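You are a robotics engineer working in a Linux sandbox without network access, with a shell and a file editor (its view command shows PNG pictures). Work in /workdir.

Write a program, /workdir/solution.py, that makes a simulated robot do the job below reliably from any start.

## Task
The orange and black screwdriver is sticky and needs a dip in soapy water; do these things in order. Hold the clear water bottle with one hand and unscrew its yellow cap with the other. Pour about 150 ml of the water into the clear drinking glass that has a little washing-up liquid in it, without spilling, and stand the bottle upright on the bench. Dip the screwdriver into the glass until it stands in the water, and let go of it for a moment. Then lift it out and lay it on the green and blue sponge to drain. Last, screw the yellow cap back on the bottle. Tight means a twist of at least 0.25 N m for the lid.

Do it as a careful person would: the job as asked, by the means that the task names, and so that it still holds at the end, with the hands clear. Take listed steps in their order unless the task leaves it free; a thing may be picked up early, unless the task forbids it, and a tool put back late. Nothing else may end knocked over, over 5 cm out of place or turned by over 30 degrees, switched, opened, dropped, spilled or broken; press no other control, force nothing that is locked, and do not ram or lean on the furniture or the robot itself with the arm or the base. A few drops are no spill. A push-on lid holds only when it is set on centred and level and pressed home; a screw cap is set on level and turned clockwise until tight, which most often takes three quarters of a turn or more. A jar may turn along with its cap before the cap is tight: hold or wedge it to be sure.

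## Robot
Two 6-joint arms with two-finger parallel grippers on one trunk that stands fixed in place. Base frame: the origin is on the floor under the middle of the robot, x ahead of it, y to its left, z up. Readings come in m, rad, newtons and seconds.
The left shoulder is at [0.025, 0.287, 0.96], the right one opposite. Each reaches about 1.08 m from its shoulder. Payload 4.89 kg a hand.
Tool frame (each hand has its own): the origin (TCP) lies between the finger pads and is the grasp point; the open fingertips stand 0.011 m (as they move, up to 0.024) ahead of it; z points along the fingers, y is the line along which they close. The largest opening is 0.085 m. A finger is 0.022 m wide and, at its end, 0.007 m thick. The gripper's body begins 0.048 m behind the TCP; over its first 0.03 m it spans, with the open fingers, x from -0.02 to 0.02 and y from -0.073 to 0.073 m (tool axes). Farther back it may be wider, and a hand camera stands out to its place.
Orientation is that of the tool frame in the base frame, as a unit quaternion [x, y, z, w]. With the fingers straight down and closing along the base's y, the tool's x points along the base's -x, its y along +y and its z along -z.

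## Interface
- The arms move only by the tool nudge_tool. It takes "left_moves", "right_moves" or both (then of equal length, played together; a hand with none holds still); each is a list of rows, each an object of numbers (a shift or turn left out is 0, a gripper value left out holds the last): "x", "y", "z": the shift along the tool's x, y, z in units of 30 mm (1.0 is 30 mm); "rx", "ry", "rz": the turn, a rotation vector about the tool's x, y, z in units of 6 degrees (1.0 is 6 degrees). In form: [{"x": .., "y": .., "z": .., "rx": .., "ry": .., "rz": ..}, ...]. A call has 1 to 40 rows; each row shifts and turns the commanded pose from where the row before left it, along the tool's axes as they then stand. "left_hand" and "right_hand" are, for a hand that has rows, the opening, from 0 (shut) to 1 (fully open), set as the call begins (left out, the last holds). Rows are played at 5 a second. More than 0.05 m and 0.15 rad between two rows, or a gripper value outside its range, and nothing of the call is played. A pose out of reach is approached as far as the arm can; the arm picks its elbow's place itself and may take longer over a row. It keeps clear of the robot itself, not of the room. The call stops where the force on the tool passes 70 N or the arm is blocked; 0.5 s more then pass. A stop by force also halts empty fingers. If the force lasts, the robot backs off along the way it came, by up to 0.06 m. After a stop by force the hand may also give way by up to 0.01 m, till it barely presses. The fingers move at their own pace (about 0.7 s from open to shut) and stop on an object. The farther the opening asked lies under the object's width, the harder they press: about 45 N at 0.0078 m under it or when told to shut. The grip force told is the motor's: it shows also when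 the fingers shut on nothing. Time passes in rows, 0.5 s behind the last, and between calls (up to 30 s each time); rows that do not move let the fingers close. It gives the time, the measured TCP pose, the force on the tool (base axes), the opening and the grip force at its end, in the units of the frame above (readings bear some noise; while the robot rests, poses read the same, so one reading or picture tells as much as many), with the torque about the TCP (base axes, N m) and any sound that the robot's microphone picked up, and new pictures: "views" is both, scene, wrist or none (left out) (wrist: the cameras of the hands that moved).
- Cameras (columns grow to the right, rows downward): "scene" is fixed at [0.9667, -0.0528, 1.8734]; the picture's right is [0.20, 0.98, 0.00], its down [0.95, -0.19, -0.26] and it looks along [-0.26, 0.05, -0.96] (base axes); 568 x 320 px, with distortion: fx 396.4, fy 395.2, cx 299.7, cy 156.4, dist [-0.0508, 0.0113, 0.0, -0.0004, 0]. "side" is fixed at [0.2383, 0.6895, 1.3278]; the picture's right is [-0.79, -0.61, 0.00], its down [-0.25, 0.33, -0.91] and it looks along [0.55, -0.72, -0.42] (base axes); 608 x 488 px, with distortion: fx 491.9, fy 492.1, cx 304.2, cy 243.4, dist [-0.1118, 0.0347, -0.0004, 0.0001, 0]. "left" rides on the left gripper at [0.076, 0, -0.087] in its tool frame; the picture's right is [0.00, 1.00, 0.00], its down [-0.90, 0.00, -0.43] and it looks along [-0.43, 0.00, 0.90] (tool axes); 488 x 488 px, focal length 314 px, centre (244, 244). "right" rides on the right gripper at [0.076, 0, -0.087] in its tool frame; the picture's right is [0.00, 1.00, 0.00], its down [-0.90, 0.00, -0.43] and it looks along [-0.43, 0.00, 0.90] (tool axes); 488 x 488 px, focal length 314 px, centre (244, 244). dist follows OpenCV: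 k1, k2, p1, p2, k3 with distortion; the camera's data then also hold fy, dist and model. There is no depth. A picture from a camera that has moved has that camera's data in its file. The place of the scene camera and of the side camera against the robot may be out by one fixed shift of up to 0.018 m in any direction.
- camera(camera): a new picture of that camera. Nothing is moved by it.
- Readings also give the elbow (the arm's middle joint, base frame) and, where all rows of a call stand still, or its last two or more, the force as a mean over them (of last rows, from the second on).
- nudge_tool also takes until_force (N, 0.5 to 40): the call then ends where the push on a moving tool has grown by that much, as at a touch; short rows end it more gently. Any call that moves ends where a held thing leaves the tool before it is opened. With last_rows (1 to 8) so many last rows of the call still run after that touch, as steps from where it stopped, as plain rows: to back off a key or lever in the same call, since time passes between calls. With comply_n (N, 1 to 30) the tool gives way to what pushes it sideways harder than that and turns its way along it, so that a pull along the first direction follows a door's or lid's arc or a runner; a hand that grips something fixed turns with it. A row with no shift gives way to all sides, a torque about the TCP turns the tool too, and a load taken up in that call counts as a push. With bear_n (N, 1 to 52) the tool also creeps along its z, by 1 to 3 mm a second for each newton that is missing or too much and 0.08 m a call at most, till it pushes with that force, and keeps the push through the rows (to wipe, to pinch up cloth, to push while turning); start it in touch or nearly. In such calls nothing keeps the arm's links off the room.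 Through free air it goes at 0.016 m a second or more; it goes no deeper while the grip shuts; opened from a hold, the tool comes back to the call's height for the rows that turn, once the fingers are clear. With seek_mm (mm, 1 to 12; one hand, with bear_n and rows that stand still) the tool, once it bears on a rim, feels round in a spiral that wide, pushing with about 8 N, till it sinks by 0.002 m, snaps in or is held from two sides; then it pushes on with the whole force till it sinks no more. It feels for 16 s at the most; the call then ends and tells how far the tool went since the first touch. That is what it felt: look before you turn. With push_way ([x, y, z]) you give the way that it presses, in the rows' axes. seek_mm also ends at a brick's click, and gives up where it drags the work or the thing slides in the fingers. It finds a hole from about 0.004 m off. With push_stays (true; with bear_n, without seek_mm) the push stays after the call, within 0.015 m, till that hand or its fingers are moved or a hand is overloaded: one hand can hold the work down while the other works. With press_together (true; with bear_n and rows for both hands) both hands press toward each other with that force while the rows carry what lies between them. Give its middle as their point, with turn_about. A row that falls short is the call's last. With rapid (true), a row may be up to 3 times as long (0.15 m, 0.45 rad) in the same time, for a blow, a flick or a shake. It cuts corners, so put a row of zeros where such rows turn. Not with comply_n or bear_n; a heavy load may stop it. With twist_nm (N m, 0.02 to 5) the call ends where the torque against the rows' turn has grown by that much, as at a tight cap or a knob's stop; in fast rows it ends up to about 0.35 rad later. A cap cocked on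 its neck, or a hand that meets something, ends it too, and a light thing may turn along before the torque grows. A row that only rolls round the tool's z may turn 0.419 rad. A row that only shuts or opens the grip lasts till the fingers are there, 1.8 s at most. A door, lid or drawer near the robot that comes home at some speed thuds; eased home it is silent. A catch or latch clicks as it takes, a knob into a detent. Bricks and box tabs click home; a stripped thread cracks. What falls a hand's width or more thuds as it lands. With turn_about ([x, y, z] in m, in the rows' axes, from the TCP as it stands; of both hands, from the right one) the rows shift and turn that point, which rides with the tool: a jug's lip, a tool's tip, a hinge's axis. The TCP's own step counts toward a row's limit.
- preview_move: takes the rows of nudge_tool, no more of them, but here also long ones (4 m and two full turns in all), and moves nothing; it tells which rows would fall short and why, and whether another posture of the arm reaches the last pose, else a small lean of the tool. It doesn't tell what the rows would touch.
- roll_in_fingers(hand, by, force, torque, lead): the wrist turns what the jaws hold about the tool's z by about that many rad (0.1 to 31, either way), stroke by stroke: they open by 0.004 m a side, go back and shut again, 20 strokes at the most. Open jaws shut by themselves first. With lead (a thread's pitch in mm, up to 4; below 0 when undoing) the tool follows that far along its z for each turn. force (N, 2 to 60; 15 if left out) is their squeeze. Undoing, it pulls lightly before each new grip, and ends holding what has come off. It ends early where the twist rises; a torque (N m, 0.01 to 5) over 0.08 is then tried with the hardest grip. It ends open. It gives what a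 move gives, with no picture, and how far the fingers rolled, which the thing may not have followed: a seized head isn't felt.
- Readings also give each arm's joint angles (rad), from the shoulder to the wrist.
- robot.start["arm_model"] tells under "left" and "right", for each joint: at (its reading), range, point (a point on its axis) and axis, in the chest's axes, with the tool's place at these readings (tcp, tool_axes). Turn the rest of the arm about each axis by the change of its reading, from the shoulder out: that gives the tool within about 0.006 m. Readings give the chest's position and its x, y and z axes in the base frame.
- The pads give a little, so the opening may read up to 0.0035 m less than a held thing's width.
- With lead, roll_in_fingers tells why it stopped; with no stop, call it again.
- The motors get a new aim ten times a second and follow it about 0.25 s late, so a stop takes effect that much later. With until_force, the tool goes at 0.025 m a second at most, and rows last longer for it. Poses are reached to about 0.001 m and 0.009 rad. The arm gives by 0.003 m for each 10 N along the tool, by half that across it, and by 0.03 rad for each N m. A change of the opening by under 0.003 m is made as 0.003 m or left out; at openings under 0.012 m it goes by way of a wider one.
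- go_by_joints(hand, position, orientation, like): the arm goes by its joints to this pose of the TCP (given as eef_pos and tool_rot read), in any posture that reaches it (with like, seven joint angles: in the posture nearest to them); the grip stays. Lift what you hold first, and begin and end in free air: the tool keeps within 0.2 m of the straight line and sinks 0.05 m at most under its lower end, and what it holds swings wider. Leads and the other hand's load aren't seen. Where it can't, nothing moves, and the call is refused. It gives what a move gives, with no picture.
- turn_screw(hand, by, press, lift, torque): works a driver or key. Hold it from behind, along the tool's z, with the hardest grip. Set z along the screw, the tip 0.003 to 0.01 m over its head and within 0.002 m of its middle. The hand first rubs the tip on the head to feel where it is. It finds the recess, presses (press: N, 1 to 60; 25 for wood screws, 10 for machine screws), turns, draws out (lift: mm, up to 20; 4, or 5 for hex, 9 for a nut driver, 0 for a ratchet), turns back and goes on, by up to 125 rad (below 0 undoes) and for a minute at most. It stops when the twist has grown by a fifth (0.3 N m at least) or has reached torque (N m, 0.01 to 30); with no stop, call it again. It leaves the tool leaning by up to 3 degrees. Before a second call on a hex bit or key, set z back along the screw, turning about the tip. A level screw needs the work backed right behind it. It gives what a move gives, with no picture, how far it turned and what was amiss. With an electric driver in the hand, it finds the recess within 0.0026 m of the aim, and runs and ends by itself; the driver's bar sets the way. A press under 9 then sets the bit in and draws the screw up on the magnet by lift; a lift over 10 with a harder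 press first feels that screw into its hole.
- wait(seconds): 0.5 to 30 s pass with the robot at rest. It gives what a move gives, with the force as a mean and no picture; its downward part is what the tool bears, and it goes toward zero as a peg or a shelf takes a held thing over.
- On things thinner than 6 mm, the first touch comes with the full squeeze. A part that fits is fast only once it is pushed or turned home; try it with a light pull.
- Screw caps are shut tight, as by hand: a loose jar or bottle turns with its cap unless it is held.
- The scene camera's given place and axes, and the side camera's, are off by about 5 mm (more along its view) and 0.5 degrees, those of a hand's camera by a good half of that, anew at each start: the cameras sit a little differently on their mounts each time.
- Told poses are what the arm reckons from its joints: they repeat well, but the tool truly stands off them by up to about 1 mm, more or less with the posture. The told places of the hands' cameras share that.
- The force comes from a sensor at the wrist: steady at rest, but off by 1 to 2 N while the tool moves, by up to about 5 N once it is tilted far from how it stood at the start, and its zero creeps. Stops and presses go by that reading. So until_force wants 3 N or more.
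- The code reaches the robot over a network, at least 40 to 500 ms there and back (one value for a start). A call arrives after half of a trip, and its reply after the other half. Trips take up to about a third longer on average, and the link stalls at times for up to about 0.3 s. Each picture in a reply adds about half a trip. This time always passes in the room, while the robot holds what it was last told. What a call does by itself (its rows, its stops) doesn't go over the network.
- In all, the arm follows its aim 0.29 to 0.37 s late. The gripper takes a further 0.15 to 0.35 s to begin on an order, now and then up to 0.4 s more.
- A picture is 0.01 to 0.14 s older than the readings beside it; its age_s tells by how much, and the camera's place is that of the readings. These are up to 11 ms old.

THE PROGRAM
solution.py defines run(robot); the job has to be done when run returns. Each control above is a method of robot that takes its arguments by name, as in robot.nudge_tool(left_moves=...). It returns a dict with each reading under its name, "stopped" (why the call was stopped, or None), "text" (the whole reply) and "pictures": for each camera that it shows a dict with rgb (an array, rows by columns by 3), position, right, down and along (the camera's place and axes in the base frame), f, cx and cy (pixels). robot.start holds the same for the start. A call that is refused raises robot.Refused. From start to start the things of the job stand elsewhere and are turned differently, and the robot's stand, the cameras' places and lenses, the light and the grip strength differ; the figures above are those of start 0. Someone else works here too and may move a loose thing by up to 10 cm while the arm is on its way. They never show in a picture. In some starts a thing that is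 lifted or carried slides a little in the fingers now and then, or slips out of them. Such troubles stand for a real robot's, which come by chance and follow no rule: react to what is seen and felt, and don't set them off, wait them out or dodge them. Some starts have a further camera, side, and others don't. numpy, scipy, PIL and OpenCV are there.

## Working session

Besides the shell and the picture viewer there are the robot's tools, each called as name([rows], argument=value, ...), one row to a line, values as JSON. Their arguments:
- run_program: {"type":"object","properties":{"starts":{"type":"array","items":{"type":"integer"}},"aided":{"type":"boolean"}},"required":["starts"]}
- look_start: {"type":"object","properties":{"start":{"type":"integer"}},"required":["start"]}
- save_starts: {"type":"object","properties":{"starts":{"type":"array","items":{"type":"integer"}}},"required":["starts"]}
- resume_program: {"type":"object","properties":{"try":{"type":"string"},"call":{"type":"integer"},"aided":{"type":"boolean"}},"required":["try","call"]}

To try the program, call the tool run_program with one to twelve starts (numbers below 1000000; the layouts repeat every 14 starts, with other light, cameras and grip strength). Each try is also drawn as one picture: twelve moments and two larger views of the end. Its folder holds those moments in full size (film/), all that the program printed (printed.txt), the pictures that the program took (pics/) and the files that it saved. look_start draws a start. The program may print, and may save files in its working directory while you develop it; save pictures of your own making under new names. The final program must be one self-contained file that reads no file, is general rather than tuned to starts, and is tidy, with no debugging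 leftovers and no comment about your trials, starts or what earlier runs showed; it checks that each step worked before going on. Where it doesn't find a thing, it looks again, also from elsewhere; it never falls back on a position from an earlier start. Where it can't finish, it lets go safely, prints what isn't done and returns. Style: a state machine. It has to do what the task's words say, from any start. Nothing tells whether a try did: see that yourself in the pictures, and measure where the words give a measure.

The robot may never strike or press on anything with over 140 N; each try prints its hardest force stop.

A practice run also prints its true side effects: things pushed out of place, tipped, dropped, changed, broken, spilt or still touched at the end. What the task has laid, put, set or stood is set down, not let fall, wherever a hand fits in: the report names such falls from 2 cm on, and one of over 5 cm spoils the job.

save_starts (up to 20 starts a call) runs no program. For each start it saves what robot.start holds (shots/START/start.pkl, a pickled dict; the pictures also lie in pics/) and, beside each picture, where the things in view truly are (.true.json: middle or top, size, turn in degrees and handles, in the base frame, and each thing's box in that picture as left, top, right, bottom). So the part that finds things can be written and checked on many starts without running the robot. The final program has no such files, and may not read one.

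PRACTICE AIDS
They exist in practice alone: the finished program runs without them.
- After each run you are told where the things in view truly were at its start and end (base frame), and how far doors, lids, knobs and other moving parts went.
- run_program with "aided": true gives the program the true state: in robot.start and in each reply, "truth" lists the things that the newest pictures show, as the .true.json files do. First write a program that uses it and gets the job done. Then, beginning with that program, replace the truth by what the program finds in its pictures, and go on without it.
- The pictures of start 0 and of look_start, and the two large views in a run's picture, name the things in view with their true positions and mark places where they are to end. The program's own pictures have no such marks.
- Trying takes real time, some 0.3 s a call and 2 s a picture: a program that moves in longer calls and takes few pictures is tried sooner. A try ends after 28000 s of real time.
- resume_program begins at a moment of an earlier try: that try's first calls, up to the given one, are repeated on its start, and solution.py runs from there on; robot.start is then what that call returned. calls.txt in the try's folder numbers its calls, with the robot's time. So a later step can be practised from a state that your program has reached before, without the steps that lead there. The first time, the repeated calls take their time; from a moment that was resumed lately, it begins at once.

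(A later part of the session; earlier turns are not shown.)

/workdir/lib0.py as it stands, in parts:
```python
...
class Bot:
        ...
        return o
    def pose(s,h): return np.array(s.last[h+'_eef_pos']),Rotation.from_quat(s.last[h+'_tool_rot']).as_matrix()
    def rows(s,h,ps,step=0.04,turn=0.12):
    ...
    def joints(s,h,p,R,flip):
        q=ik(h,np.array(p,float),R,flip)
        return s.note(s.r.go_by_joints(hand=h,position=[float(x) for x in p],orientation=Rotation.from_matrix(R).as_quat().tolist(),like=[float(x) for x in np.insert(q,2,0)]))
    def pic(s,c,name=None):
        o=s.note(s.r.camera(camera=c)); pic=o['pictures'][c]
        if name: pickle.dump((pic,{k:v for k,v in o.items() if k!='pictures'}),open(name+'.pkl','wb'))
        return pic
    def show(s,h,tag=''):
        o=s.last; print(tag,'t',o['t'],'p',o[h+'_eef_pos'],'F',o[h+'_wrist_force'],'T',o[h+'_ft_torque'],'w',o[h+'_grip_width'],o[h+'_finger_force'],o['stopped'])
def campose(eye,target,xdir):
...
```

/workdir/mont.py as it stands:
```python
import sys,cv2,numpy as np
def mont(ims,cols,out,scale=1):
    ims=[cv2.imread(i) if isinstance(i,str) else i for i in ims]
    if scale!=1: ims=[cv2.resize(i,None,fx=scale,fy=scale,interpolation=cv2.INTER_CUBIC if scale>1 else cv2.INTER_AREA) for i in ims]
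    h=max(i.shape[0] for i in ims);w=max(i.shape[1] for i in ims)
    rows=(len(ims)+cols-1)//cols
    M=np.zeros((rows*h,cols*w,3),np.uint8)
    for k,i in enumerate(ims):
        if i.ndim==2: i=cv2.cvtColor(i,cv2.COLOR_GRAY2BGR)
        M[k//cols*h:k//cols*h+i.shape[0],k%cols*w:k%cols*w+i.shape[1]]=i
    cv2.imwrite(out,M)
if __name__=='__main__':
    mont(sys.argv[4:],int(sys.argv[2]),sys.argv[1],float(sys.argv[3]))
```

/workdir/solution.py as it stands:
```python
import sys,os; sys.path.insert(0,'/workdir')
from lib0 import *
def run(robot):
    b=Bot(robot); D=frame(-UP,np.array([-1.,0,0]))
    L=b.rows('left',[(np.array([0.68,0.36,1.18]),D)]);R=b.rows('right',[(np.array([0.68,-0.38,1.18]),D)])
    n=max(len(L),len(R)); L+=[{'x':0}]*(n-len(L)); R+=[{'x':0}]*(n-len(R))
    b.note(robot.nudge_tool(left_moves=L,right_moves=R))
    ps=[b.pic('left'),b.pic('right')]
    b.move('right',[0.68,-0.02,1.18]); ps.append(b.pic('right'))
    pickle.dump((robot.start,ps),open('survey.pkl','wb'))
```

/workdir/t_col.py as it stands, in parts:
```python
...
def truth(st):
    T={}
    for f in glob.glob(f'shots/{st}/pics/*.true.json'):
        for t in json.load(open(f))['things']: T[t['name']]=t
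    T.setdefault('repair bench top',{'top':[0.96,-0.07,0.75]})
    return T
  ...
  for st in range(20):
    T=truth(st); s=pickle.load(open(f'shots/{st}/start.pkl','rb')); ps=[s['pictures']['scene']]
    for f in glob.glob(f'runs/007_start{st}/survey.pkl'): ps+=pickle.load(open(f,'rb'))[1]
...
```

```bash
mkdir -p /workdir/src; cd /workdir/src; cat > 1_core.py <<'E'
"""Pour water into a glass of soap, dip a screwdriver in it, drain it on a sponge, recap the bottle.

The file has five parts: geometry, the robot, sight, a model of the bench with a planner on it,
and the state machine that does the job. Lengths are in m, angles in rad, volumes in ml.
"""
import itertools
import math
from collections import Counter, namedtuple

import cv2
import numpy as np
from scipy import ndimage
from scipy.spatial.transform import Rotation, Slerp

BENCH = 0.75
UP = np.array([0.0, 0.0, 1.0])
AHEAD = np.array([1.0, 0.0, 0.0])
DEG = math.pi / 180

# The things are round: each is a table of (distance along its axis, radius there).
BOTTLE = np.array([[0, .026], [.008, .032], [.136, .032], [.19, .013], [.193, .017], [.2, .017],
                   [.203, .014], [.213, .0135]])
RING = np.array([[.1965, .016], [.2015, .016]])
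CAP = np.array([[0, .016], [.0115, .016], [.013, .0145]])
HANDLE = np.array([[0, .007], [.003, .012], [.009, .0158], [.02, .0168], [.05, .0162], [.082, .0133],
                   [.1, .0135], [.105, .012], [.107, .009]])
DRIVER = np.vstack([HANDLE, [[.108, .003], [.204, .003]]])
GLASS_INSIDE = np.array([[.011, .029], [.11, .0335]])
MOUTH, LIP_RADIUS, CAP_SEAT, CAP_HEIGHT = 0.213, 0.012, 0.203, 0.013
DRIVER_LENGTH, HANDLE_RADIUS, DRIVER_BALANCE = 0.204, 0.016, 0.062
HANDLE_BANDS = (0.017, 0.083)  # the handle is black between these, orange outside
GLASS_RIM, GLASS_RADIUS, GLASS_FLOOR, SOAP_LEVEL = 0.11, 0.035, 0.011, 0.018
SPONGE_SIZE = (0.09, 0.06, 0.032)


class Setback(Exception):
    """A step did not work; the state machine decides what to do next."""


# ---------------------------------------------------------------- geometry

def dot(a, b):
    return np.sum(a * b, axis=-1, keepdims=True)


def length(v):
    return np.linalg.norm(v, axis=-1)


def unit(v):
    return v / np.maximum(length(v), 1e-9)[..., None]


def heading(angle):
    angle = np.asarray(angle, float)
    return np.stack([np.cos(angle), np.sin(angle), np.zeros_like(angle)], axis=-1)


def bearing(v):
    return np.arctan2(v[..., 1], v[..., 0])


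def level(v):
    return v * [1.0, 1.0, 0.0]


def on_bench(xy, height=0.0):
    xy = np.asarray(xy, float)[..., :2]
    return np.concatenate([xy, np.full_like(xy[..., :1], BENCH + height)], axis=-1)


def around(count):
    return np.arange(count) * 2 * math.pi / count


def ramp(value, low, high):
    return np.clip((value - low) / (high - low), 0.0, 1.0)


def pose(position, z, x):
    """4x4 poses with their z along z and their x as near to x as can be."""
    position, z, x = np.broadcast_arrays(position, z, x)
    z = unit(z)
    x = unit(x - dot(x, z) * z)
    poses = np.zeros(z.shape[:-1] + (4, 4))
    poses[..., :3, :] = np.stack([x, np.cross(z, x), z, position], axis=-1)
    poses[..., 3, 3] = 1.0
    return poses


def place_of(poses):
    return poses[..., :3, 3]


def moved(poses, shift):
    return pose(place_of(poses) + shift, poses[..., :3, 2], poses[..., :3, 0])


def raised(poses, height):
    return moved(poses, height * UP)


def backed(poses, distance):
    return moved(poses, -distance * poses[..., :3, 2])


def apply(poses, points):
    return points @ np.swapaxes(poses[..., :3, :3], -1, -2) + poses[..., None, :3, 3]


def course(*poses):
    """Key poses, for one candidate or for many, stacked into paths."""
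    return np.stack(np.broadcast_arrays(*poses), axis=-3)


def strides(poses):
    """The shifts and the turns between successive poses."""
    turns = Rotation.from_matrix(poses[:, :3, :3])
    return length(np.diff(place_of(poses), axis=0)), (turns[:-1].inv() * turns[1:]).magnitude()


def resample(poses, step, turn, ease=1):
    """The path in strides no longer than step and turn, speeding up and down over ease strides."""
    shifts, turns = strides(poses)
    marks = np.concatenate([[0], np.cumsum(np.maximum(shifts / step, turns / turn) + 1e-6)])
    for count in itertools.count(1):
        index = np.arange(count)
        weights = np.minimum(1.0, np.minimum(index + 1, count - index) / ease)
        if weights.sum() >= marks[-1]:
            break
    at = np.minimum(np.concatenate([[0], np.cumsum(weights)]) * marks[-1] / weights.sum(), marks[-1])
    axes = Slerp(marks, Rotation.from_matrix(poses[:, :3, :3]))(at).as_matrix()
    places = np.stack([np.interp(at, marks, column) for column in place_of(poses).T], axis=-1)
    return pose(places, axes[:, :, 2], axes[:, :, 0])


def axis_pose(origin, axis):
    """A pose for a round thing: its z is the thing's axis."""
    return pose(origin, axis, np.where(np.abs(axis[..., 2:]) < 0.9, UP, AHEAD))


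def balls_along(profile, spacing=0.018):
    """Spheres (x, y, z, radius) on the z axis that stand in for a round thing."""
    inset = 0.6 * profile[0, 1]
    span = profile[-1, 0] - inset
    along = inset + np.linspace(0, span, max(1, round(span / spacing)))
    return np.column_stack([0 * along, 0 * along, along, np.interp(along, *profile.T) + 0.002])


def carried(poses, balls):
    places = apply(poses, balls[..., :3])
    return np.concatenate([places, np.broadcast_to(balls[..., 3:], places.shape[:-1] + (1,))], axis=-1)


def gap_between(first, second):
    """Least gap from each set of spheres in first to the spheres in second."""
    a, b = first[..., :3], second[..., :3]
    squares = dot(a, a) - 2 * a @ np.swapaxes(b, -1, -2) + np.swapaxes(dot(b, b), -1, -2)
    return (np.sqrt(np.maximum(squares, 0)) - first[..., 3:] - second[..., None, :, 3]).min(axis=(-1, -2))


# ---------------------------------------------------------------- the robot

UPPER_ARM, FOREARM, WRIST_SIDE, WRIST_LINK, HAND_LENGTH = 0.425, 0.392, 0.134, 0.1, 0.242
FULL_OPENING, FINGERTIP = 0.085, 0.023
CAMERA_PLACE, CAMERA_TILT = np.array([0.076, 0.0, -0.0875]), math.asin(0.43)
LINK_BALLS, WRIST_BALLS, FINGER_BALLS = 10, 6, 4

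Load = namedtuple("Load", "name pose width")  # a held thing, its pose in the tool frame
PROFILES = {"bottle": BOTTLE, "cap": CAP, "driver": DRIVER}


def hand_balls(opening):
    """Spheres that cover the gripper and its camera, in the tool frame; the pads come last."""
    shut, half = 1 - opening / FULL_OPENING, opening / 2
    knuckle = np.array([0, 0.055 - 0.005 * shut, -0.085 + 0.022 * shut, 0.018])
    finger = np.array([0, half + 0.015, -0.045 + 0.018 * shut, 0.016])
    pads = [[0, half + 0.002, z + 0.012 * shut, 0.01] for z in (-0.014, 0.002)]
    body = [[0, 0, -0.135, .042], [0, 0, -0.095, .04], [0.085, 0, -0.1, .027], [0.055, 0, -0.115, .015],
            [-0.043, 0, -0.1, .024]]
    sides = np.array([knuckle, (knuckle + finger) / 2, finger, *pads])
    return np.vstack([body, np.stack([sides, sides * [1, -1, 1, 1]], axis=1).reshape(-1, 4)])


class Arm:
    """Kinematics, shape and latest readings of one arm.

    Each tool pose has two wrist postures: the plain one suits work from above, the flipped one
    keeps the wrist high when the hand is level.
    """

    def __init__(self, name, start):
        model = start["arm_model"][name]
        self.name = name
        self.side = 1.0 if name == "left" else -1.0
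        self.base = np.add(start["chest position"], model["point"][0])
        self.limits = np.delete(np.array(model["range"]), 2, axis=0)
        self.load = None
        self.read(start)

    def read(self, reply):
        axes = Rotation.from_quat(reply[self.name + "_tool_rot"]).as_matrix()
        self.pose = pose(np.array(reply[self.name + "_eef_pos"]), axes[:, 2], axes[:, 0])
        self.joints = np.delete(reply[self.name + "_joint angles"], 2)
        self.flipped = bool(self.joints[4] < 0)
        self.opening = reply[self.name + "_grip_width"]
        self.force = np.array(reply[self.name + "_wrist_force"])

    def holds(self, name):
        return self.load is not None and self.load.name == name

    def home(self, flipped):
        """A pose well above the bench on the arm's own side."""
        place = np.array([0.62 if flipped else 0.52, 0.44 * self.side, 1.17])
        return pose(place, AHEAD - 0.5 * UP, UP) if flipped else pose(place, -UP, -AHEAD)

    def _plane(self, swing):
        return heading(-self.side * swing), heading(-self.side * (swing + math.pi / 2))

    def solve(self, poses, flipped):
        """Joint angles for the poses, NaN where they are out of reach."""
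        x, y, z = (poses[..., :3, i] for i in range(3))
        wrist = place_of(poses) - HAND_LENGTH * z - self.base
        sign = -1.0 if flipped else 1.0
        with np.errstate(invalid="ignore"):
            swing = -self.side * bearing(wrist) - np.arcsin(WRIST_SIDE / length(level(wrist)))
            out, inward = self._plane(swing)
            pitch = np.arctan2(-sign * dot(z, out)[..., 0], -sign * z[..., 2])
            link = np.cos(pitch)[..., None] * out - np.sin(pitch)[..., None] * UP
            end = wrist - WRIST_LINK * link
            far, high = dot(end, out)[..., 0], end[..., 2]
            elbow = np.arccos((far ** 2 + high ** 2 - UPPER_ARM ** 2 - FOREARM ** 2) / (2 * UPPER_ARM * FOREARM))
            shoulder = np.arctan2(far, high) - np.arctan2(FOREARM * np.sin(elbow), UPPER_ARM + FOREARM * np.cos(elbow))
            middle = self.limits[3].mean()
            bend = (shoulder + elbow - pitch - middle + math.pi) % (2 * math.pi) + middle - math.pi
            yaw = sign * np.arccos(np.clip(dot(z, inward)[..., 0], -1, 1))
            roll = np.arctan2(-self.side * dot(y, link), -dot(x, link))[..., 0]
        return np.stack([swing, shoulder, elbow, bend, yaw, roll], axis=-1)

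    def frames(self, joints):
        """The tool's poses, and spheres that cover the links and the wrist."""
        _, shoulder, elbow, bend, yaw, roll = (joints[..., i, None] for i in range(6))
        out, inward = self._plane(joints[..., 0])
        pitch = shoulder + elbow - bend
        knee = self.base + UPPER_ARM * (np.sin(shoulder) * out + np.cos(shoulder) * UP)
        end = knee + FOREARM * (np.sin(shoulder + elbow) * out + np.cos(shoulder + elbow) * UP)
        link = np.cos(pitch) * out - np.sin(pitch) * UP
        z = np.cos(yaw) * inward - np.sin(yaw) * (np.sin(pitch) * out + np.cos(pitch) * UP)
        x = self.side * np.sin(roll) * np.cross(z, link) - np.cos(roll) * link
        corner = end + WRIST_SIDE * inward
        wrist = corner + WRIST_LINK * link
        places = ([self.base + part * (knee - self.base) + WRIST_SIDE * inward for part in (0.4, 0.7, 1.0)]
                  + [knee + part * (end - knee) for part in (0, 0.2, 0.37, 0.54, 0.7, 0.85, 1.0)]
                  + [end + 0.065 * inward, corner - 0.015 * link, corner + 0.045 * link,
                     wrist - 0.015 * z, wrist + 0.03 * z, wrist + 0.07 * z])
        radii = np.array([.06, .06, .075, .068, .05, .047, .047, .047, .047, .058, .045, .05, .045, .05, .045, .043])
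        places = np.stack(places, axis=-2)
        balls = np.concatenate([places, np.broadcast_to(radii[:, None], places.shape[:-1] + (1,))], axis=-1)
        return pose(wrist + HAND_LENGTH * z, z, x), balls

    def balls(self, joints, opening, load):
        """Spheres for links, wrist, hand and held thing, in this order."""
        tool, links = self.frames(joints)
        parts = [links, carried(tool, hand_balls(opening))]
        if load is not None:
            parts.append(carried(tool @ load.pose, balls_along(PROFILES[load.name])))
        return np.concatenate(parts, axis=-2)

    def balls_now(self):
        return self.balls(self.joints, self.opening, self.load)

    def freedom(self, joints):
        """How far the joints are from their ends and from singular postures, scaled like a gap."""
        to_ends = np.minimum(joints - self.limits[:, 0], self.limits[:, 1] - joints).min(axis=-1)
        return np.minimum.reduce([0.15 * (to_ends - 0.03), 0.1 * (joints[..., 2] - 0.2),
                                  0.1 * (np.abs(np.sin(joints[..., 4])) - 0.15)])


class Dropped(Setback):
    """A held thing has left the fingers."""

    def __init__(self, name):
        super().__init__(f"the {name} slipped out of the fingers")
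        self.name = name


class Rig:
    """The robot's controls, in terms of poses."""

    def __init__(self, robot):
        self.robot = robot
        self.left, self.right = self.arms = Arm("left", robot.start), Arm("right", robot.start)

    def other(self, arm):
        return self.left if arm is self.right else self.right

    def call(self, control, **arguments):
        try:
            reply = getattr(self.robot, control)(**arguments)
        except self.robot.Refused as refusal:
            raise Setback(f"{control} was refused: {refusal}") from refusal
        for arm in self.arms:
            arm.read(reply)
        for arm in self.arms:
            if arm.load is not None and arm.opening < 0.6 * arm.load.width:
                name, arm.load = arm.load.name, None
                raise Dropped(name)
        return reply

    def follow(self, arm, poses, step=0.035, turn=0.12, touch=None):
        """Move through the poses. With touch (N), stop at that push and tell whether it came."""
        path = np.concatenate([arm.pose[None], np.reshape(poses, (-1, 4, 4))])
        path = resample(path, step, turn, ease=1 if touch else 3)[1:]
        options = {"until_force": touch} if touch else {}
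        while len(path):
            batch, path = path[:38], path[38:]
            stops = resample(np.stack([arm.pose, batch[0]]), 0.045, 0.14)[:-1]
            steps = np.concatenate([stops, batch])
            steps = np.linalg.inv(steps[:-1]) @ steps[1:]
            numbers = np.hstack([place_of(steps) / 0.03, Rotation.from_matrix(steps[:, :3, :3]).as_rotvec() / (6 * DEG)])
            rows = [dict(zip(("x", "y", "z", "rx", "ry", "rz"), row)) for row in numbers.round(5).tolist()]
            reply = self.call("nudge_tool", **{arm.name + "_moves": rows}, **options)
            if reply["stopped"] and touch:
                return True
            shift, twist = strides(np.stack([arm.pose, batch[-1]]))
            if reply["stopped"] or shift[0] > 0.012 or twist[0] > 0.06:
                raise Setback(f"the {arm.name} hand fell short ({reply['stopped'] or 'out of reach'})")
        return False

    def fingers(self, arm, opening):
        self.call("nudge_tool", **{arm.name + "_moves": [{"x": 0}], arm.name + "_hand": min(1.0, opening / FULL_OPENING)})

    def release(self, arm, opening):
        arm.load = None
        self.fingers(arm, opening)
        if arm.opening < opening - 0.008:
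            self.wait(1.0)

    def wait(self, seconds):
        self.call("wait", seconds=seconds)

    def change_posture(self, arm, flipped):
        goal = arm.home(flipped)
        self.call("go_by_joints", hand=arm.name, position=place_of(goal).tolist(),
                  orientation=Rotation.from_matrix(goal[:3, :3]).as_quat().tolist(),
                  like=np.insert(arm.solve(goal, flipped), 2, 0.0).tolist())
        if arm.flipped != flipped:
            raise Setback(f"the {arm.name} wrist did not change its posture")

    def picture(self, camera):
        return self.robot.camera(camera=camera)["pictures"][camera]


E
cd /workdir; cat > build.py <<'E'
import glob,sys
src=''.join(open(f).read() for f in sorted(glob.glob('/workdir/src/[0-9]_*.py')))
open('/workdir/sol.py','w').write(src)
mode=sys.argv[1] if len(sys.argv)>1 else None
if mode=='final': open('/workdir/solution.py','w').write(src)
elif mode: open('/workdir/solution.py','w').write(src+'\n\n'+open(f'/workdir/src/{mode}.py').read())
E
python3 build.py; python3 - <<'E'
from sol import *
import pickle,time
np.set_printoptions(precision=4,suppress=True)
s=pickle.load(open('shots/1/start.pkl','rb'))
for h in ('left','right'):
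    a=Arm(h,s); print(a.joints,a.solve(a.pose,False),np.abs(a.frames(a.joints)[0]-a.pose).max())
    q=np.random.default_rng(0).uniform([-1,-.5,.3,-1,-2.8,-3],[1,1.2,2.5,4.5,2.8,3],(2000,6)); T,_=a.frames(q)
    q2=np.where(q[:,4:5]<0,a.solve(T,True),a.solve(T,False)); print((np.abs(q2-q).max(1)<1e-6).mean())
    for f in (False,True): print(a.solve(a.home(f),f))
o=pickle.load(open('runs/003_start9/b3.pkl','rb'))
print([k for k in o[1]])
E
```

```text
[-0.3    0.229  1.436  1.665  1.571 -0.3  ] [-0.2999  0.2285  1.4344  1.6629  1.5708 -0.2999] 0.0008683393835466902
0.9595
[-0.3389 -0.1185  1.6125  1.494   1.5708 -0.3389]
[-0.4583 -0.0607  1.6788 -0.4613 -1.164  -0.2171]
[0.379 0.223 1.386 1.607 1.571 0.379] [0.3783 0.2234 1.3842 1.6076 1.5708 0.3783] 0.0017827117168269266
0.9595
[-0.3385 -0.1185  1.6125  1.494   1.5708 -0.3385]
[-0.4577 -0.0608  1.6789 -0.4612 -1.1645 -0.2168]
['stopped', 'text', 'taken', 'truth']
```

```bash
cd /workdir/src; cat > 2_sight.py <<'E'
# ---------------------------------------------------------------- sight

GRID_STEP = 0.004
GRID = on_bench(np.stack(np.meshgrid(np.arange(0.4, 1.15, GRID_STEP), np.arange(-0.85, 0.85, GRID_STEP),
                                     indexing="ij"), axis=-1))


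class View:
    """One picture as layers that tell how far each pixel has a colour, from 0 to 1.

    Colours count relative to the bench's, which takes out the light and the camera's cast.
    """

    def __init__(self, picture, tint, screens):
        self.camera = picture
        self.place = np.asarray(picture["position"], float)
        self.axes = np.array([picture[name] for name in ("right", "down", "along")], float)
        self.size = np.array(picture["rgb"].shape[1::-1])
        self._draw_screens(screens)
        logs = np.log(cv2.GaussianBlur(picture["rgb"].astype(np.float32), (0, 0), 0.7) + 6)
        red, blue, light = logs[..., 0] - logs[..., 1], logs[..., 2] - logs[..., 1], logs[..., 1]
        self.tint = tint or self._bench_tint(red, blue)
        red, blue = red - self.tint[0], blue - self.tint[1]
        wooden = (np.abs(red) < 0.05) & (np.abs(blue) < 0.08)
        light = light - np.median(light[wooden] if wooden.any() else light)
        self.layers = {
            "red": red, "cool": blue, "light": light,
            "bare": (wooden & (np.abs(light + 0.1) < 0.5)).astype(np.float32),
            "yellow": ramp(-blue, 0.2, 0.7) * ramp(np.abs(red - 0.06), 0.24, 0.14),
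            "orange": ramp(red, 0.08, 0.28) * ramp(red, 0.8, 0.6) * ramp(blue, -0.7, -0.45),
            "green": ramp(-red, 0.2, 0.5) * ramp(-blue, -0.15, 0.05),
            "blue": ramp(blue - 0.5 * red, 0.06, 0.26) * ramp(red, -0.5, -0.3),
            "black": ramp(-light, 0.1, 0.55) * ramp(blue - red, 0.0, 0.16),
        }

    def _draw_screens(self, balls):
        """Note at each pixel how far away the robot is, where it stands in the picture."""
        self.screen = np.full(self.size[::-1], 9.0, np.float32)
        local = (balls[:, :3] - self.place) @ self.axes.T
        for ball, radius in sorted(zip(local, balls[:, 3]), key=lambda pair: -pair[0][2]):
            if ball[2] > 1.2 * radius and length(ball[:2]) < 2 * ball[2]:
                side = unit(np.cross(ball, [0.3, 1.0, 0.0]))
                circle = heading(around(16))[:, :2] @ [side, np.cross(unit(ball), side)]
                rim = self.project(self.place + (ball + radius * circle) @ self.axes)
                cv2.fillConvexPoly(self.screen, np.clip(rim, -3000, 3000).round().astype(np.int32), float(ball[2] - radius))

    def _bench_tint(self, red, blue):
        spots = GRID[(np.abs(GRID[..., 0] - 0.76) < 0.08) & (np.abs(GRID[..., 1]) < 0.55)]
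        pixels = self.project(spots[self.sees(spots)])
        if len(pixels) < 50:
            return float(np.median(red)), float(np.median(blue))
        return tuple(float(np.median(self._pick(layer, pixels))) for layer in (red, blue))

    def depth(self, points):
        return (points - self.place) @ self.axes[2]

    def scale(self, point):
        """Pixels to the metre at that point."""
        return self.camera["f"] / max(self.depth(point), 0.02)

    def project(self, points):
        local = (points - self.place) @ self.axes.T
        slope = np.clip(local[..., :2] / np.maximum(local[..., 2:], 1e-4), -30, 30)
        if "dist" in self.camera:
            k1, k2, _, _, k3 = self.camera["dist"]
            square = np.minimum(dot(slope, slope), 1.5)
            slope = slope * (1 + square * (k1 + square * (k2 + square * k3)))
        focal = [self.camera["f"], self.camera.get("fy", self.camera["f"])]
        return slope * focal + [self.camera["cx"] - 0.5, self.camera["cy"] - 0.5]

    @staticmethod
    def _pick(image, pixels, order=1):
        return ndimage.map_coordinates(image, [pixels[..., 1], pixels[..., 0]], order=order, mode="nearest")

    def sample(self, layer, pixels):
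        return self._pick(self.layers[layer], pixels)

    def sees(self, points):
        """Which points lie in the picture and are not behind the robot."""
        pixels, depth = self.project(points), self.depth(points)
        inside = np.all((pixels > 2) & (pixels < self.size - 3), axis=-1) & (depth > 0.02)
        return inside & (depth < self._pick(self.screen, pixels, order=0))

    def from_above(self, layer, height):
        """The layer as a map of the plane at that height over the bench."""
        points = GRID + height * UP
        return self.sample(layer, self.project(points)) * self.sees(points)

    def blobs(self, layer, height, radius, near, count=5):
        """Places at that height where a patch of the colour about that large stands out."""
        plan = self.from_above(layer, height)
        width = 0.65 * radius / GRID_STEP
        score = ndimage.gaussian_filter(plan, width) - ndimage.gaussian_filter(plan, 2 * width)
        peaks = (score == ndimage.maximum_filter(score, round(2 * width) + 1)) & (score > 0.04)
        if near is not None:
            peaks &= length(level(GRID - near)) < 0.2
        return GRID[peaks][np.argsort(-score[peaks])[:count]]


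# A mark is a stretch of a thing's outline: points in the thing's frame, their outward normals in
# the picture, the layer that shows it, and the width of the line if it is no edge but a line.
Mark = namedtuple("Mark", "layer points normals width", defaults=[0.0])
Sighting = namedtuple("Sighting", "pose quality distance")


def hoops(profile, count=32):
    circle = heading(around(count))
    return np.vstack([radius * circle + along * UP for along, radius in profile])


def normals_of(tangents):
    return unit(tangents[:, ::-1] * [1, -1])


def outline(view, placed, cloud, count=48):
    """Points evenly spread round the silhouette of a convex cloud, and their normals."""
    pixels = view.project(apply(placed, cloud))
    loop = cv2.convexHull(pixels.astype(np.float32), returnPoints=False)[:, 0]
    loop = np.append(loop, loop[0])
    walked = np.concatenate([[0], np.cumsum(length(np.diff(pixels[loop], axis=0)))])
    at = np.linspace(0, walked[-1], count, endpoint=False)
    spread = np.stack([np.interp(at, walked, column) for column in np.hstack([cloud, pixels])[loop].T], axis=-1)
    normals = normals_of(np.roll(spread[:, 3:], -1, axis=0) - np.roll(spread[:, 3:], 1, axis=0))
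    return spread[:, :3], normals * np.sign(dot(normals, spread[:, 3:] - spread[:, 3:].mean(axis=0)))


def solid(layer, cloud):
    """The marks of a convex thing of one colour."""
    return lambda view, placed: [Mark(layer, *outline(view, placed, cloud))]


cap_marks = solid("yellow", hoops(CAP))
ring_marks = solid("yellow", hoops(RING))
capped_marks = solid("yellow", hoops(np.vstack([RING, CAP + [CAP_SEAT, 0]])))
sponge_marks = solid("green", np.array(
    [np.sign(spoke) * (np.array([SPONGE_SIZE[0], SPONGE_SIZE[1], 0]) / 2 - 0.008) * [1, 1, 0] + 0.008 * spoke + z * UP
     for spoke in heading(around(16) + 0.2) for z in (SPONGE_SIZE[2] - 0.007, SPONGE_SIZE[2])]))


def liquid_column(surface):
    heights = np.array([GLASS_FLOOR, surface])
    return np.column_stack([heights, np.interp(heights, *GLASS_INSIDE.T) + 0.0005])


def glass_marks(surface):
    """The glass shows by the blue liquid that reaches up to surface, and by its thin dark rim."""
    def marks(view, placed):
        rim = outline(view, placed, hoops([[GLASS_RIM - 0.001, GLASS_RADIUS]]), 32)
        return [Mark("blue", *outline(view, placed, hoops(liquid_column(surface)))), Mark("light", *rim, 0.002)]
    return marks


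def driver_marks(view, placed):
    points, normals = outline(view, placed, hoops(HANDLE, 24), 72)
    from_black = np.abs(points[:, 2] - np.mean(HANDLE_BANDS)) - np.ptp(HANDLE_BANDS) / 2
    marks = [Mark(layer, points[part], normals[part])
             for layer, part in (("orange", from_black > 0.002), ("black", from_black < -0.004))]
    forward = unit(np.diff(view.project(apply(placed, np.array([0 * UP, 0.1 * UP]))), axis=0))
    facing = bearing(apply(np.linalg.inv(placed), view.place[None])[0])
    for along, sign in zip(HANDLE_BANDS, (1, -1)):
        arc = np.interp(along, *HANDLE.T) * heading(facing + np.linspace(-0.9, 0.9, 7)) + along * UP
        marks.append(Mark("orange", arc, np.repeat(sign * forward, len(arc), axis=0)))
    shaft = np.linspace(0.115, DRIVER_LENGTH - 0.004, 16)[:, None] * UP
    return marks + [Mark("light", shaft, np.repeat(normals_of(forward), len(shaft), axis=0), 0.006)]


def trace(view, placed, mark, reach):
    """Where across the mark, within reach, the picture shows it: offsets in pixels, and strengths."""
    points = apply(placed, mark.points)
    scale = view.scale(points.mean(axis=0))
    span = max(2.5, reach * scale)
    offsets = np.linspace(-span, span, 2 * min(20, math.ceil(1.5 * span)) + 1)
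    pixels = view.project(points)[:, None] + offsets[:, None] * mark.normals[:, None]

    def across(shift):
        return view.sample(mark.layer, pixels + shift * mark.normals[:, None])

    if mark.width:
        half = max(0.8, mark.width * scale / 2)
        core = np.stack([across(part * half) for part in (-0.5, 0.0, 0.5)])
        response = 3.0 * np.minimum(*(np.abs(core - across(side * (half + 2))).mean(axis=0) for side in (-1, 1)))
    else:
        half = max(1.5, 0.2 * span)
        response = (across(-half) + across(-half / 2) - across(half / 2) - across(half)) / 2
    best = np.argmax(response * (1 - 0.3 * np.abs(offsets) / span), axis=1)[:, None]
    strength = np.take_along_axis(response, best, axis=1)
    weights = np.maximum(response - 0.7 * strength, 0) * (np.abs(offsets - offsets[best]) <= 2 * half) + 1e-9
    return (weights * offsets).sum(axis=1) / weights.sum(axis=1), strength[:, 0]


def fit(views, marks_of, guess, moves, reaches=(0.014, 0.008, 0.004, 0.003), trust=0.02):
    """Shift and turn a thing from its guessed pose until its marks lie on the pictures' edges.

    Each row of moves is a way in which it is free: a shift and a turn about its origin, in the
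    base's axes. The quality is the share of the marks in view that the pictures bear out.
    """
    def posed(amounts):
        shift, turn = np.split(amounts @ moves, 2)
        axes = Rotation.from_rotvec(turn).as_matrix() @ guess[:3, :3]
        return pose(place_of(guess) + shift, axes[:, 2], axes[:, 0])

    amounts = np.zeros(len(moves))
    for reach in reaches:
        placed, rows, total = posed(amounts), [], 0
        nudged = np.stack([posed(amounts + 1e-4 * way) for way in np.eye(len(moves))])
        for view in views:
            for mark in marks_of(view, placed):
                total += len(mark.points)
                seen = view.sees(apply(placed, mark.points))
                if not seen.any():
                    continue
                mark = mark._replace(points=mark.points[seen], normals=mark.normals[seen])
                scale = view.scale(place_of(placed))
                offsets, strengths = trace(view, placed, mark, reach)
                flow = view.project(apply(nudged, mark.points)) - view.project(apply(placed, mark.points))
                slopes = dot(flow, mark.normals)[..., 0].T / 1e-4
                spread = np.full(len(offsets), max(1.0, reach * scale / 3))
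                rows.append(np.column_stack([offsets, strengths, spread, slopes]))
        if sum(map(len, rows)) < 0.3 * total / len(views):
            return Sighting(guess, 0.0, math.inf)
        rows = np.vstack(rows)
        (offsets, strengths, spread), slopes = rows[:, :3].T, rows[:, 3:]
        change = np.zeros(len(moves))
        for _ in range(6):
            weights = ramp(strengths, 0.2, 0.6) / (spread ** 2 + (offsets - slopes @ change) ** 2)
            stiffness = np.eye(len(moves)) / trust ** 2
            change = np.linalg.solve(slopes.T * weights @ slopes + stiffness,
                                     slopes.T * weights @ offsets - stiffness @ amounts)
        amounts = amounts + change
    agreed = ramp(strengths, 0.15, 0.4) * (np.abs(offsets - slopes @ change) < 1.5 * spread)
    quality = agreed.sum() / max(len(agreed), 0.6 * total / len(views))
    placed = posed(amounts)
    return Sighting(placed, quality, min(length(place_of(placed) - view.place) for view in views))


def shifts(*ways):
    return np.array([np.concatenate([way, np.zeros(3)]) for way in ways])


def turns(*ways):
    """Turns, sized so that a unit moves a point 0.1 m from the origin as far as a unit shift."""
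    return np.array([np.concatenate([np.zeros(3), 10 * way]) for way in ways])


SLIDING = shifts(AHEAD, np.cross(UP, AHEAD))
SLIDING_AND_TURNING = np.vstack([SLIDING, turns(UP)])


def upright(place, yaw=0.0):
    return pose(on_bench(place), UP, heading(yaw))


def round_guesses(layer, height, radius):
    return lambda view, near: [upright(spot) for spot in view.blobs(layer, height, radius, near)]


def sponge_guesses(view, near):
    return [upright(spot, yaw) for spot in view.blobs("green", SPONGE_SIZE[2], 0.035, near, 3) for yaw in around(8)[:4]]


def lying_driver_guesses(height):
    """Any two orange patches as far apart as the handle's ends, with black between them."""
    def guesses(view, near):
        found = []
        for rear, front in itertools.permutations(view.blobs("orange", height, 0.012, near, 14) + height * UP, 2):
            if abs(length(front - rear) - 0.085) < 0.016 and view.sample("black", view.project((rear + front)[None] / 2)) > 0.25:
                axis = unit(front - rear)
                found.append(axis_pose((rear + front) / 2 - 0.052 * axis, axis))
        return found
    return guesses


def locate(views, guesses, marks_of, moves, near=None):
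    """The pose that most pictures bear out best, as the nearest good one sees it, or None."""
    sightings = [[fit([view], marks_of, guess, moves) for guess in guesses(view, near)] for view in views]

    def backers(sighting):
        for others in sightings:
            alike = [other for other in others if length(place_of(other.pose - sighting.pose)) < 0.04]
            if alike:
                yield max(alike, key=lambda other: other.quality)

    good = [sighting for each in sightings for sighting in each if sighting.quality > 0.6]
    if not good:
        return None
    best = max(good, key=lambda sighting: sum(max(0.0, other.quality - 0.45) for other in backers(sighting)))
    return max(backers(best), key=lambda other: (other.quality - 0.5) / other.distance).pose


def front_edge(views):
    """The x at which the bench's wood gives way to the redder floor, on the robot's side."""
    steps = np.zeros(len(GRID) - 6)
    for view in views:
        seen = view.sees(GRID) & (np.abs(GRID[..., 1]) < 0.55)
        red, bare = view.from_above("red", 0.0), view.from_above("bare", 0.0)
        rise = np.clip(red[:-6] - red[6:], -0.05, 0.08) * bare[6:] * (seen[:-6] & seen[6:])
        steps += rise.sum(axis=1)
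    return GRID[3 + np.argmax(ndimage.uniform_filter1d(steps, 5)), 0, 0]


def clutter_heights(views, top=0.11):
    """How high things may stand at each place: no higher than where a camera sees bare wood behind."""
    filled, heights = np.ones(GRID.shape[:2], bool), np.zeros(GRID.shape[:2])
    layer = top / 8
    for height in np.arange(8) * layer:
        for view in views:
            filled &= view.from_above("bare", height) < 0.9
        heights += layer * ndimage.binary_opening(ndimage.binary_closing(filled), np.ones((3, 3)))
    return heights


E
cd ..; python3 build.py; cat > t_survey.py <<'E'
from sol import *
import pickle,glob,time,sys
from t_col import truth
from mont import mont
np.set_printoptions(precision=3,suppress=True,linewidth=200)
def own(pic):
    C=np.eye(4); C[:3,:3]=np.array([-pic['down'],pic['right'],pic['along']]).T; C[:3,3]=pic['position']
    K=np.eye(4); K[:3,:3]=Rotation.from_rotvec([0,-CAMERA_TILT,0]).as_matrix(); K[:3,3]=CAMERA_PLACE
    return carried(C@np.linalg.inv(K),hand_balls(0.085))
out=[]
for st in range(20):
    T=truth(st); s=pickle.load(open(f'shots/{st}/start.pkl','rb')); balls=np.vstack([Arm(h,s).balls_now() for h in ('left','right')])
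    t0=time.time()
    vs=[View(s['pictures']['scene'],None,balls)]
    f=glob.glob(f'runs/007_start{st}/survey.pkl')
    if f: vs+=[View(p,None,own(p)) for p in pickle.load(open(f[0],'rb'))[1]]
    else: vs+=[View(s['pictures'][h],None,balls) for h in ('left','right')]
    line=f'{st:2d}{"*" if f else " "} edge {front_edge(vs)-T["repair bench top"]["top"][0]+0.375:+.3f}'
    for name,key,g,m,mv in (('bottle','water bottle',round_guesses('yellow',0.21,0.016),capped_marks,SLIDING),('glass','drinking glass',round_guesses('blue',0.015,0.03),glass_marks(SOAP_LEVEL),SLIDING),('sponge','sponge',sponge_guesses,sponge_marks,SLIDING_AND_TURNING),('driver','cross screwdriver',lying_driver_guesses(HANDLE_RADIUS),driver_marks,SLIDING_AND_TURNING)):
        def c(P): return (place_of(P)+(0.102*P[:3,2] if name=='driver' else 0)-T[key]['centre'])[:2]
        P=locate(vs,g,m,mv); S=[fit([v],m,x,mv) for v in vs for x in g(v,None)]
        ok=lambda z: length(c(z.pose))<0.03 and (name!='driver' or z.pose[:3,2]@heading(T[key]['yaw']*DEG)>0)
        line+=f' | {name} '+('None' if P is None else str((c(P)*1000).round().astype(int)))+f' q{max([z.quality for z in S if ok(z)]+[0]):.2f}/{max([z.quality for z in S if not ok(z)]+[0]):.2f}'
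    print(line,f'{time.time()-t0:.1f}s')
    if f: out.append((clutter_heights(vs)/0.11*255).astype(np.uint8))
mont(out,4,'v/a.png')
E
python3 t_survey.py
```

```text
 0* edge -0.003 | bottle [4 1] q1.00/0.50 | glass [1 3] q0.75/0.53 | sponge [5 1] q1.00/0.43 | driver [-4  3] q0.73/0.48 1.3s
 1* edge -0.001 | bottle [ 1 -2] q1.00/0.69 | glass [ 2 -6] q0.63/0.58 | sponge [ 1 -2] q1.00/0.46 | driver [ 1 -2] q0.80/0.53 1.3s
 2  edge -0.001 | bottle [ 6 -2] q1.00/0.67 | glass [ 5 -3] q0.96/0.47 | sponge [ 2 -3] q1.00/0.32 | driver None q0.59/0.44 0.9s
 3  edge +0.007 | bottle [0 1] q1.00/0.56 | glass [18  2] q0.83/0.44 | sponge [-1 -1] q1.00/0.30 | driver None q0.58/0.50 0.9s
 4* edge -0.001 | bottle [1 2] q1.00/0.74 | glass [ 3 -2] q0.70/0.53 | sponge [4 1] q1.00/0.44 | driver [0 2] q0.79/0.60 1.2s
 5* edge -0.007 | bottle [-2 -4] q1.00/0.61 | glass [-17   4] q0.76/0.55 | sponge [-4  2] q1.00/0.41 | driver [2 2] q0.76/0.52 1.2s
 6* edge -0.005 | bottle [-16   1] q1.00/0.47 | glass [0 2] q0.74/0.51 | sponge [0 2] q1.00/0.39 | driver [ 5 -1] q0.62/0.49 1.2s
 7  edge -0.025 | bottle [-8  0] q0.92/0.57 | glass [-9  9] q0.70/0.50 | sponge [-6 -1] q1.00/0.36 | driver None q0.00/0.49 0.9s
 8* edge -0.001 | bottle [ 0 -3] q1.00/0.48 | glass [ 1 -2] q0.61/0.51 | sponge [6 4] q1.00/0.40 | driver [ 6 -4] q0.81/0.51 1.2s
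 9  edge +0.007 | bottle [6 1] q1.00/0.51 | glass [0 2] q0.73/0.57 | sponge [1 6] q1.00/0.42 | driver [-2  5] q0.66/0.56 0.9s
10  edge +0.003 | bottle [-2  1] q0.94/0.54 | glass [-2  0] q0.69/0.48 | sponge [-5 -1] q1.00/0.46 | driver [-8  6] q0.64/0.50 1.0s
11* edge -0.003 | bottle [ 1 -1] q1.00/0.50 | glass [ 2 -2] q0.65/0.55 | sponge [-2  1] q1.00/0.42 | driver [-4 11] q0.65/0.61 1.4s
12  edge +0.001 | bottle [-3  0] q0.98/0.70 | glass None q0.51/0.46 | sponge [-6  0] q1.00/0.49 | driver None q0.57/0.50 1.0s
13* edge -0.001 | bottle [ 0 -4] q1.00/0.75 | glass [-1 -4] q0.67/0.71 | sponge [ 12 -24] q1.00/0.44 | driver [ 0 -8] q0.72/0.58 1.4s
14  edge +0.001 | bottle [16 -4] q1.00/0.69 | glass [1 1] q0.74/0.58 | sponge [11  7] q1.00/0.45 | driver [-5  2] q0.72/0.56 1.0s
15  edge -0.005 | bottle [-5 -3] q0.90/0.70 | glass [-4  1] q0.81/0.52 | sponge [-5 -3] q1.00/0.31 | driver [-4  5] q0.69/0.48 1.0s
16  edge +0.003 | bottle [14  9] q0.71/0.55 | glass [ 4 -2] q0.75/0.62 | sponge [ 5 -1] q1.00/0.25 | driver [-12  -3] q0.61/0.50 0.9s
17  edge -0.005 | bottle [ 1 -5] q1.00/0.52 | glass None q0.47/0.49 | sponge [ 0 -6] q1.00/0.49 | driver [-8  1] q0.68/0.53 0.9s
18  edge +0.003 | bottle [4 2] q1.00/0.66 | glass [6 0] q0.72/0.42 | sponge [2 2] q1.00/0.33 | driver [4 4] q0.67/0.53 0.9s
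19  edge -0.003 | bottle [ 5 -1] q1.00/0.50 | glass [-12  -2] q0.73/0.70 | sponge [3 4] q1.00/0.29 | driver None q0.45/0.44 0.9s
```

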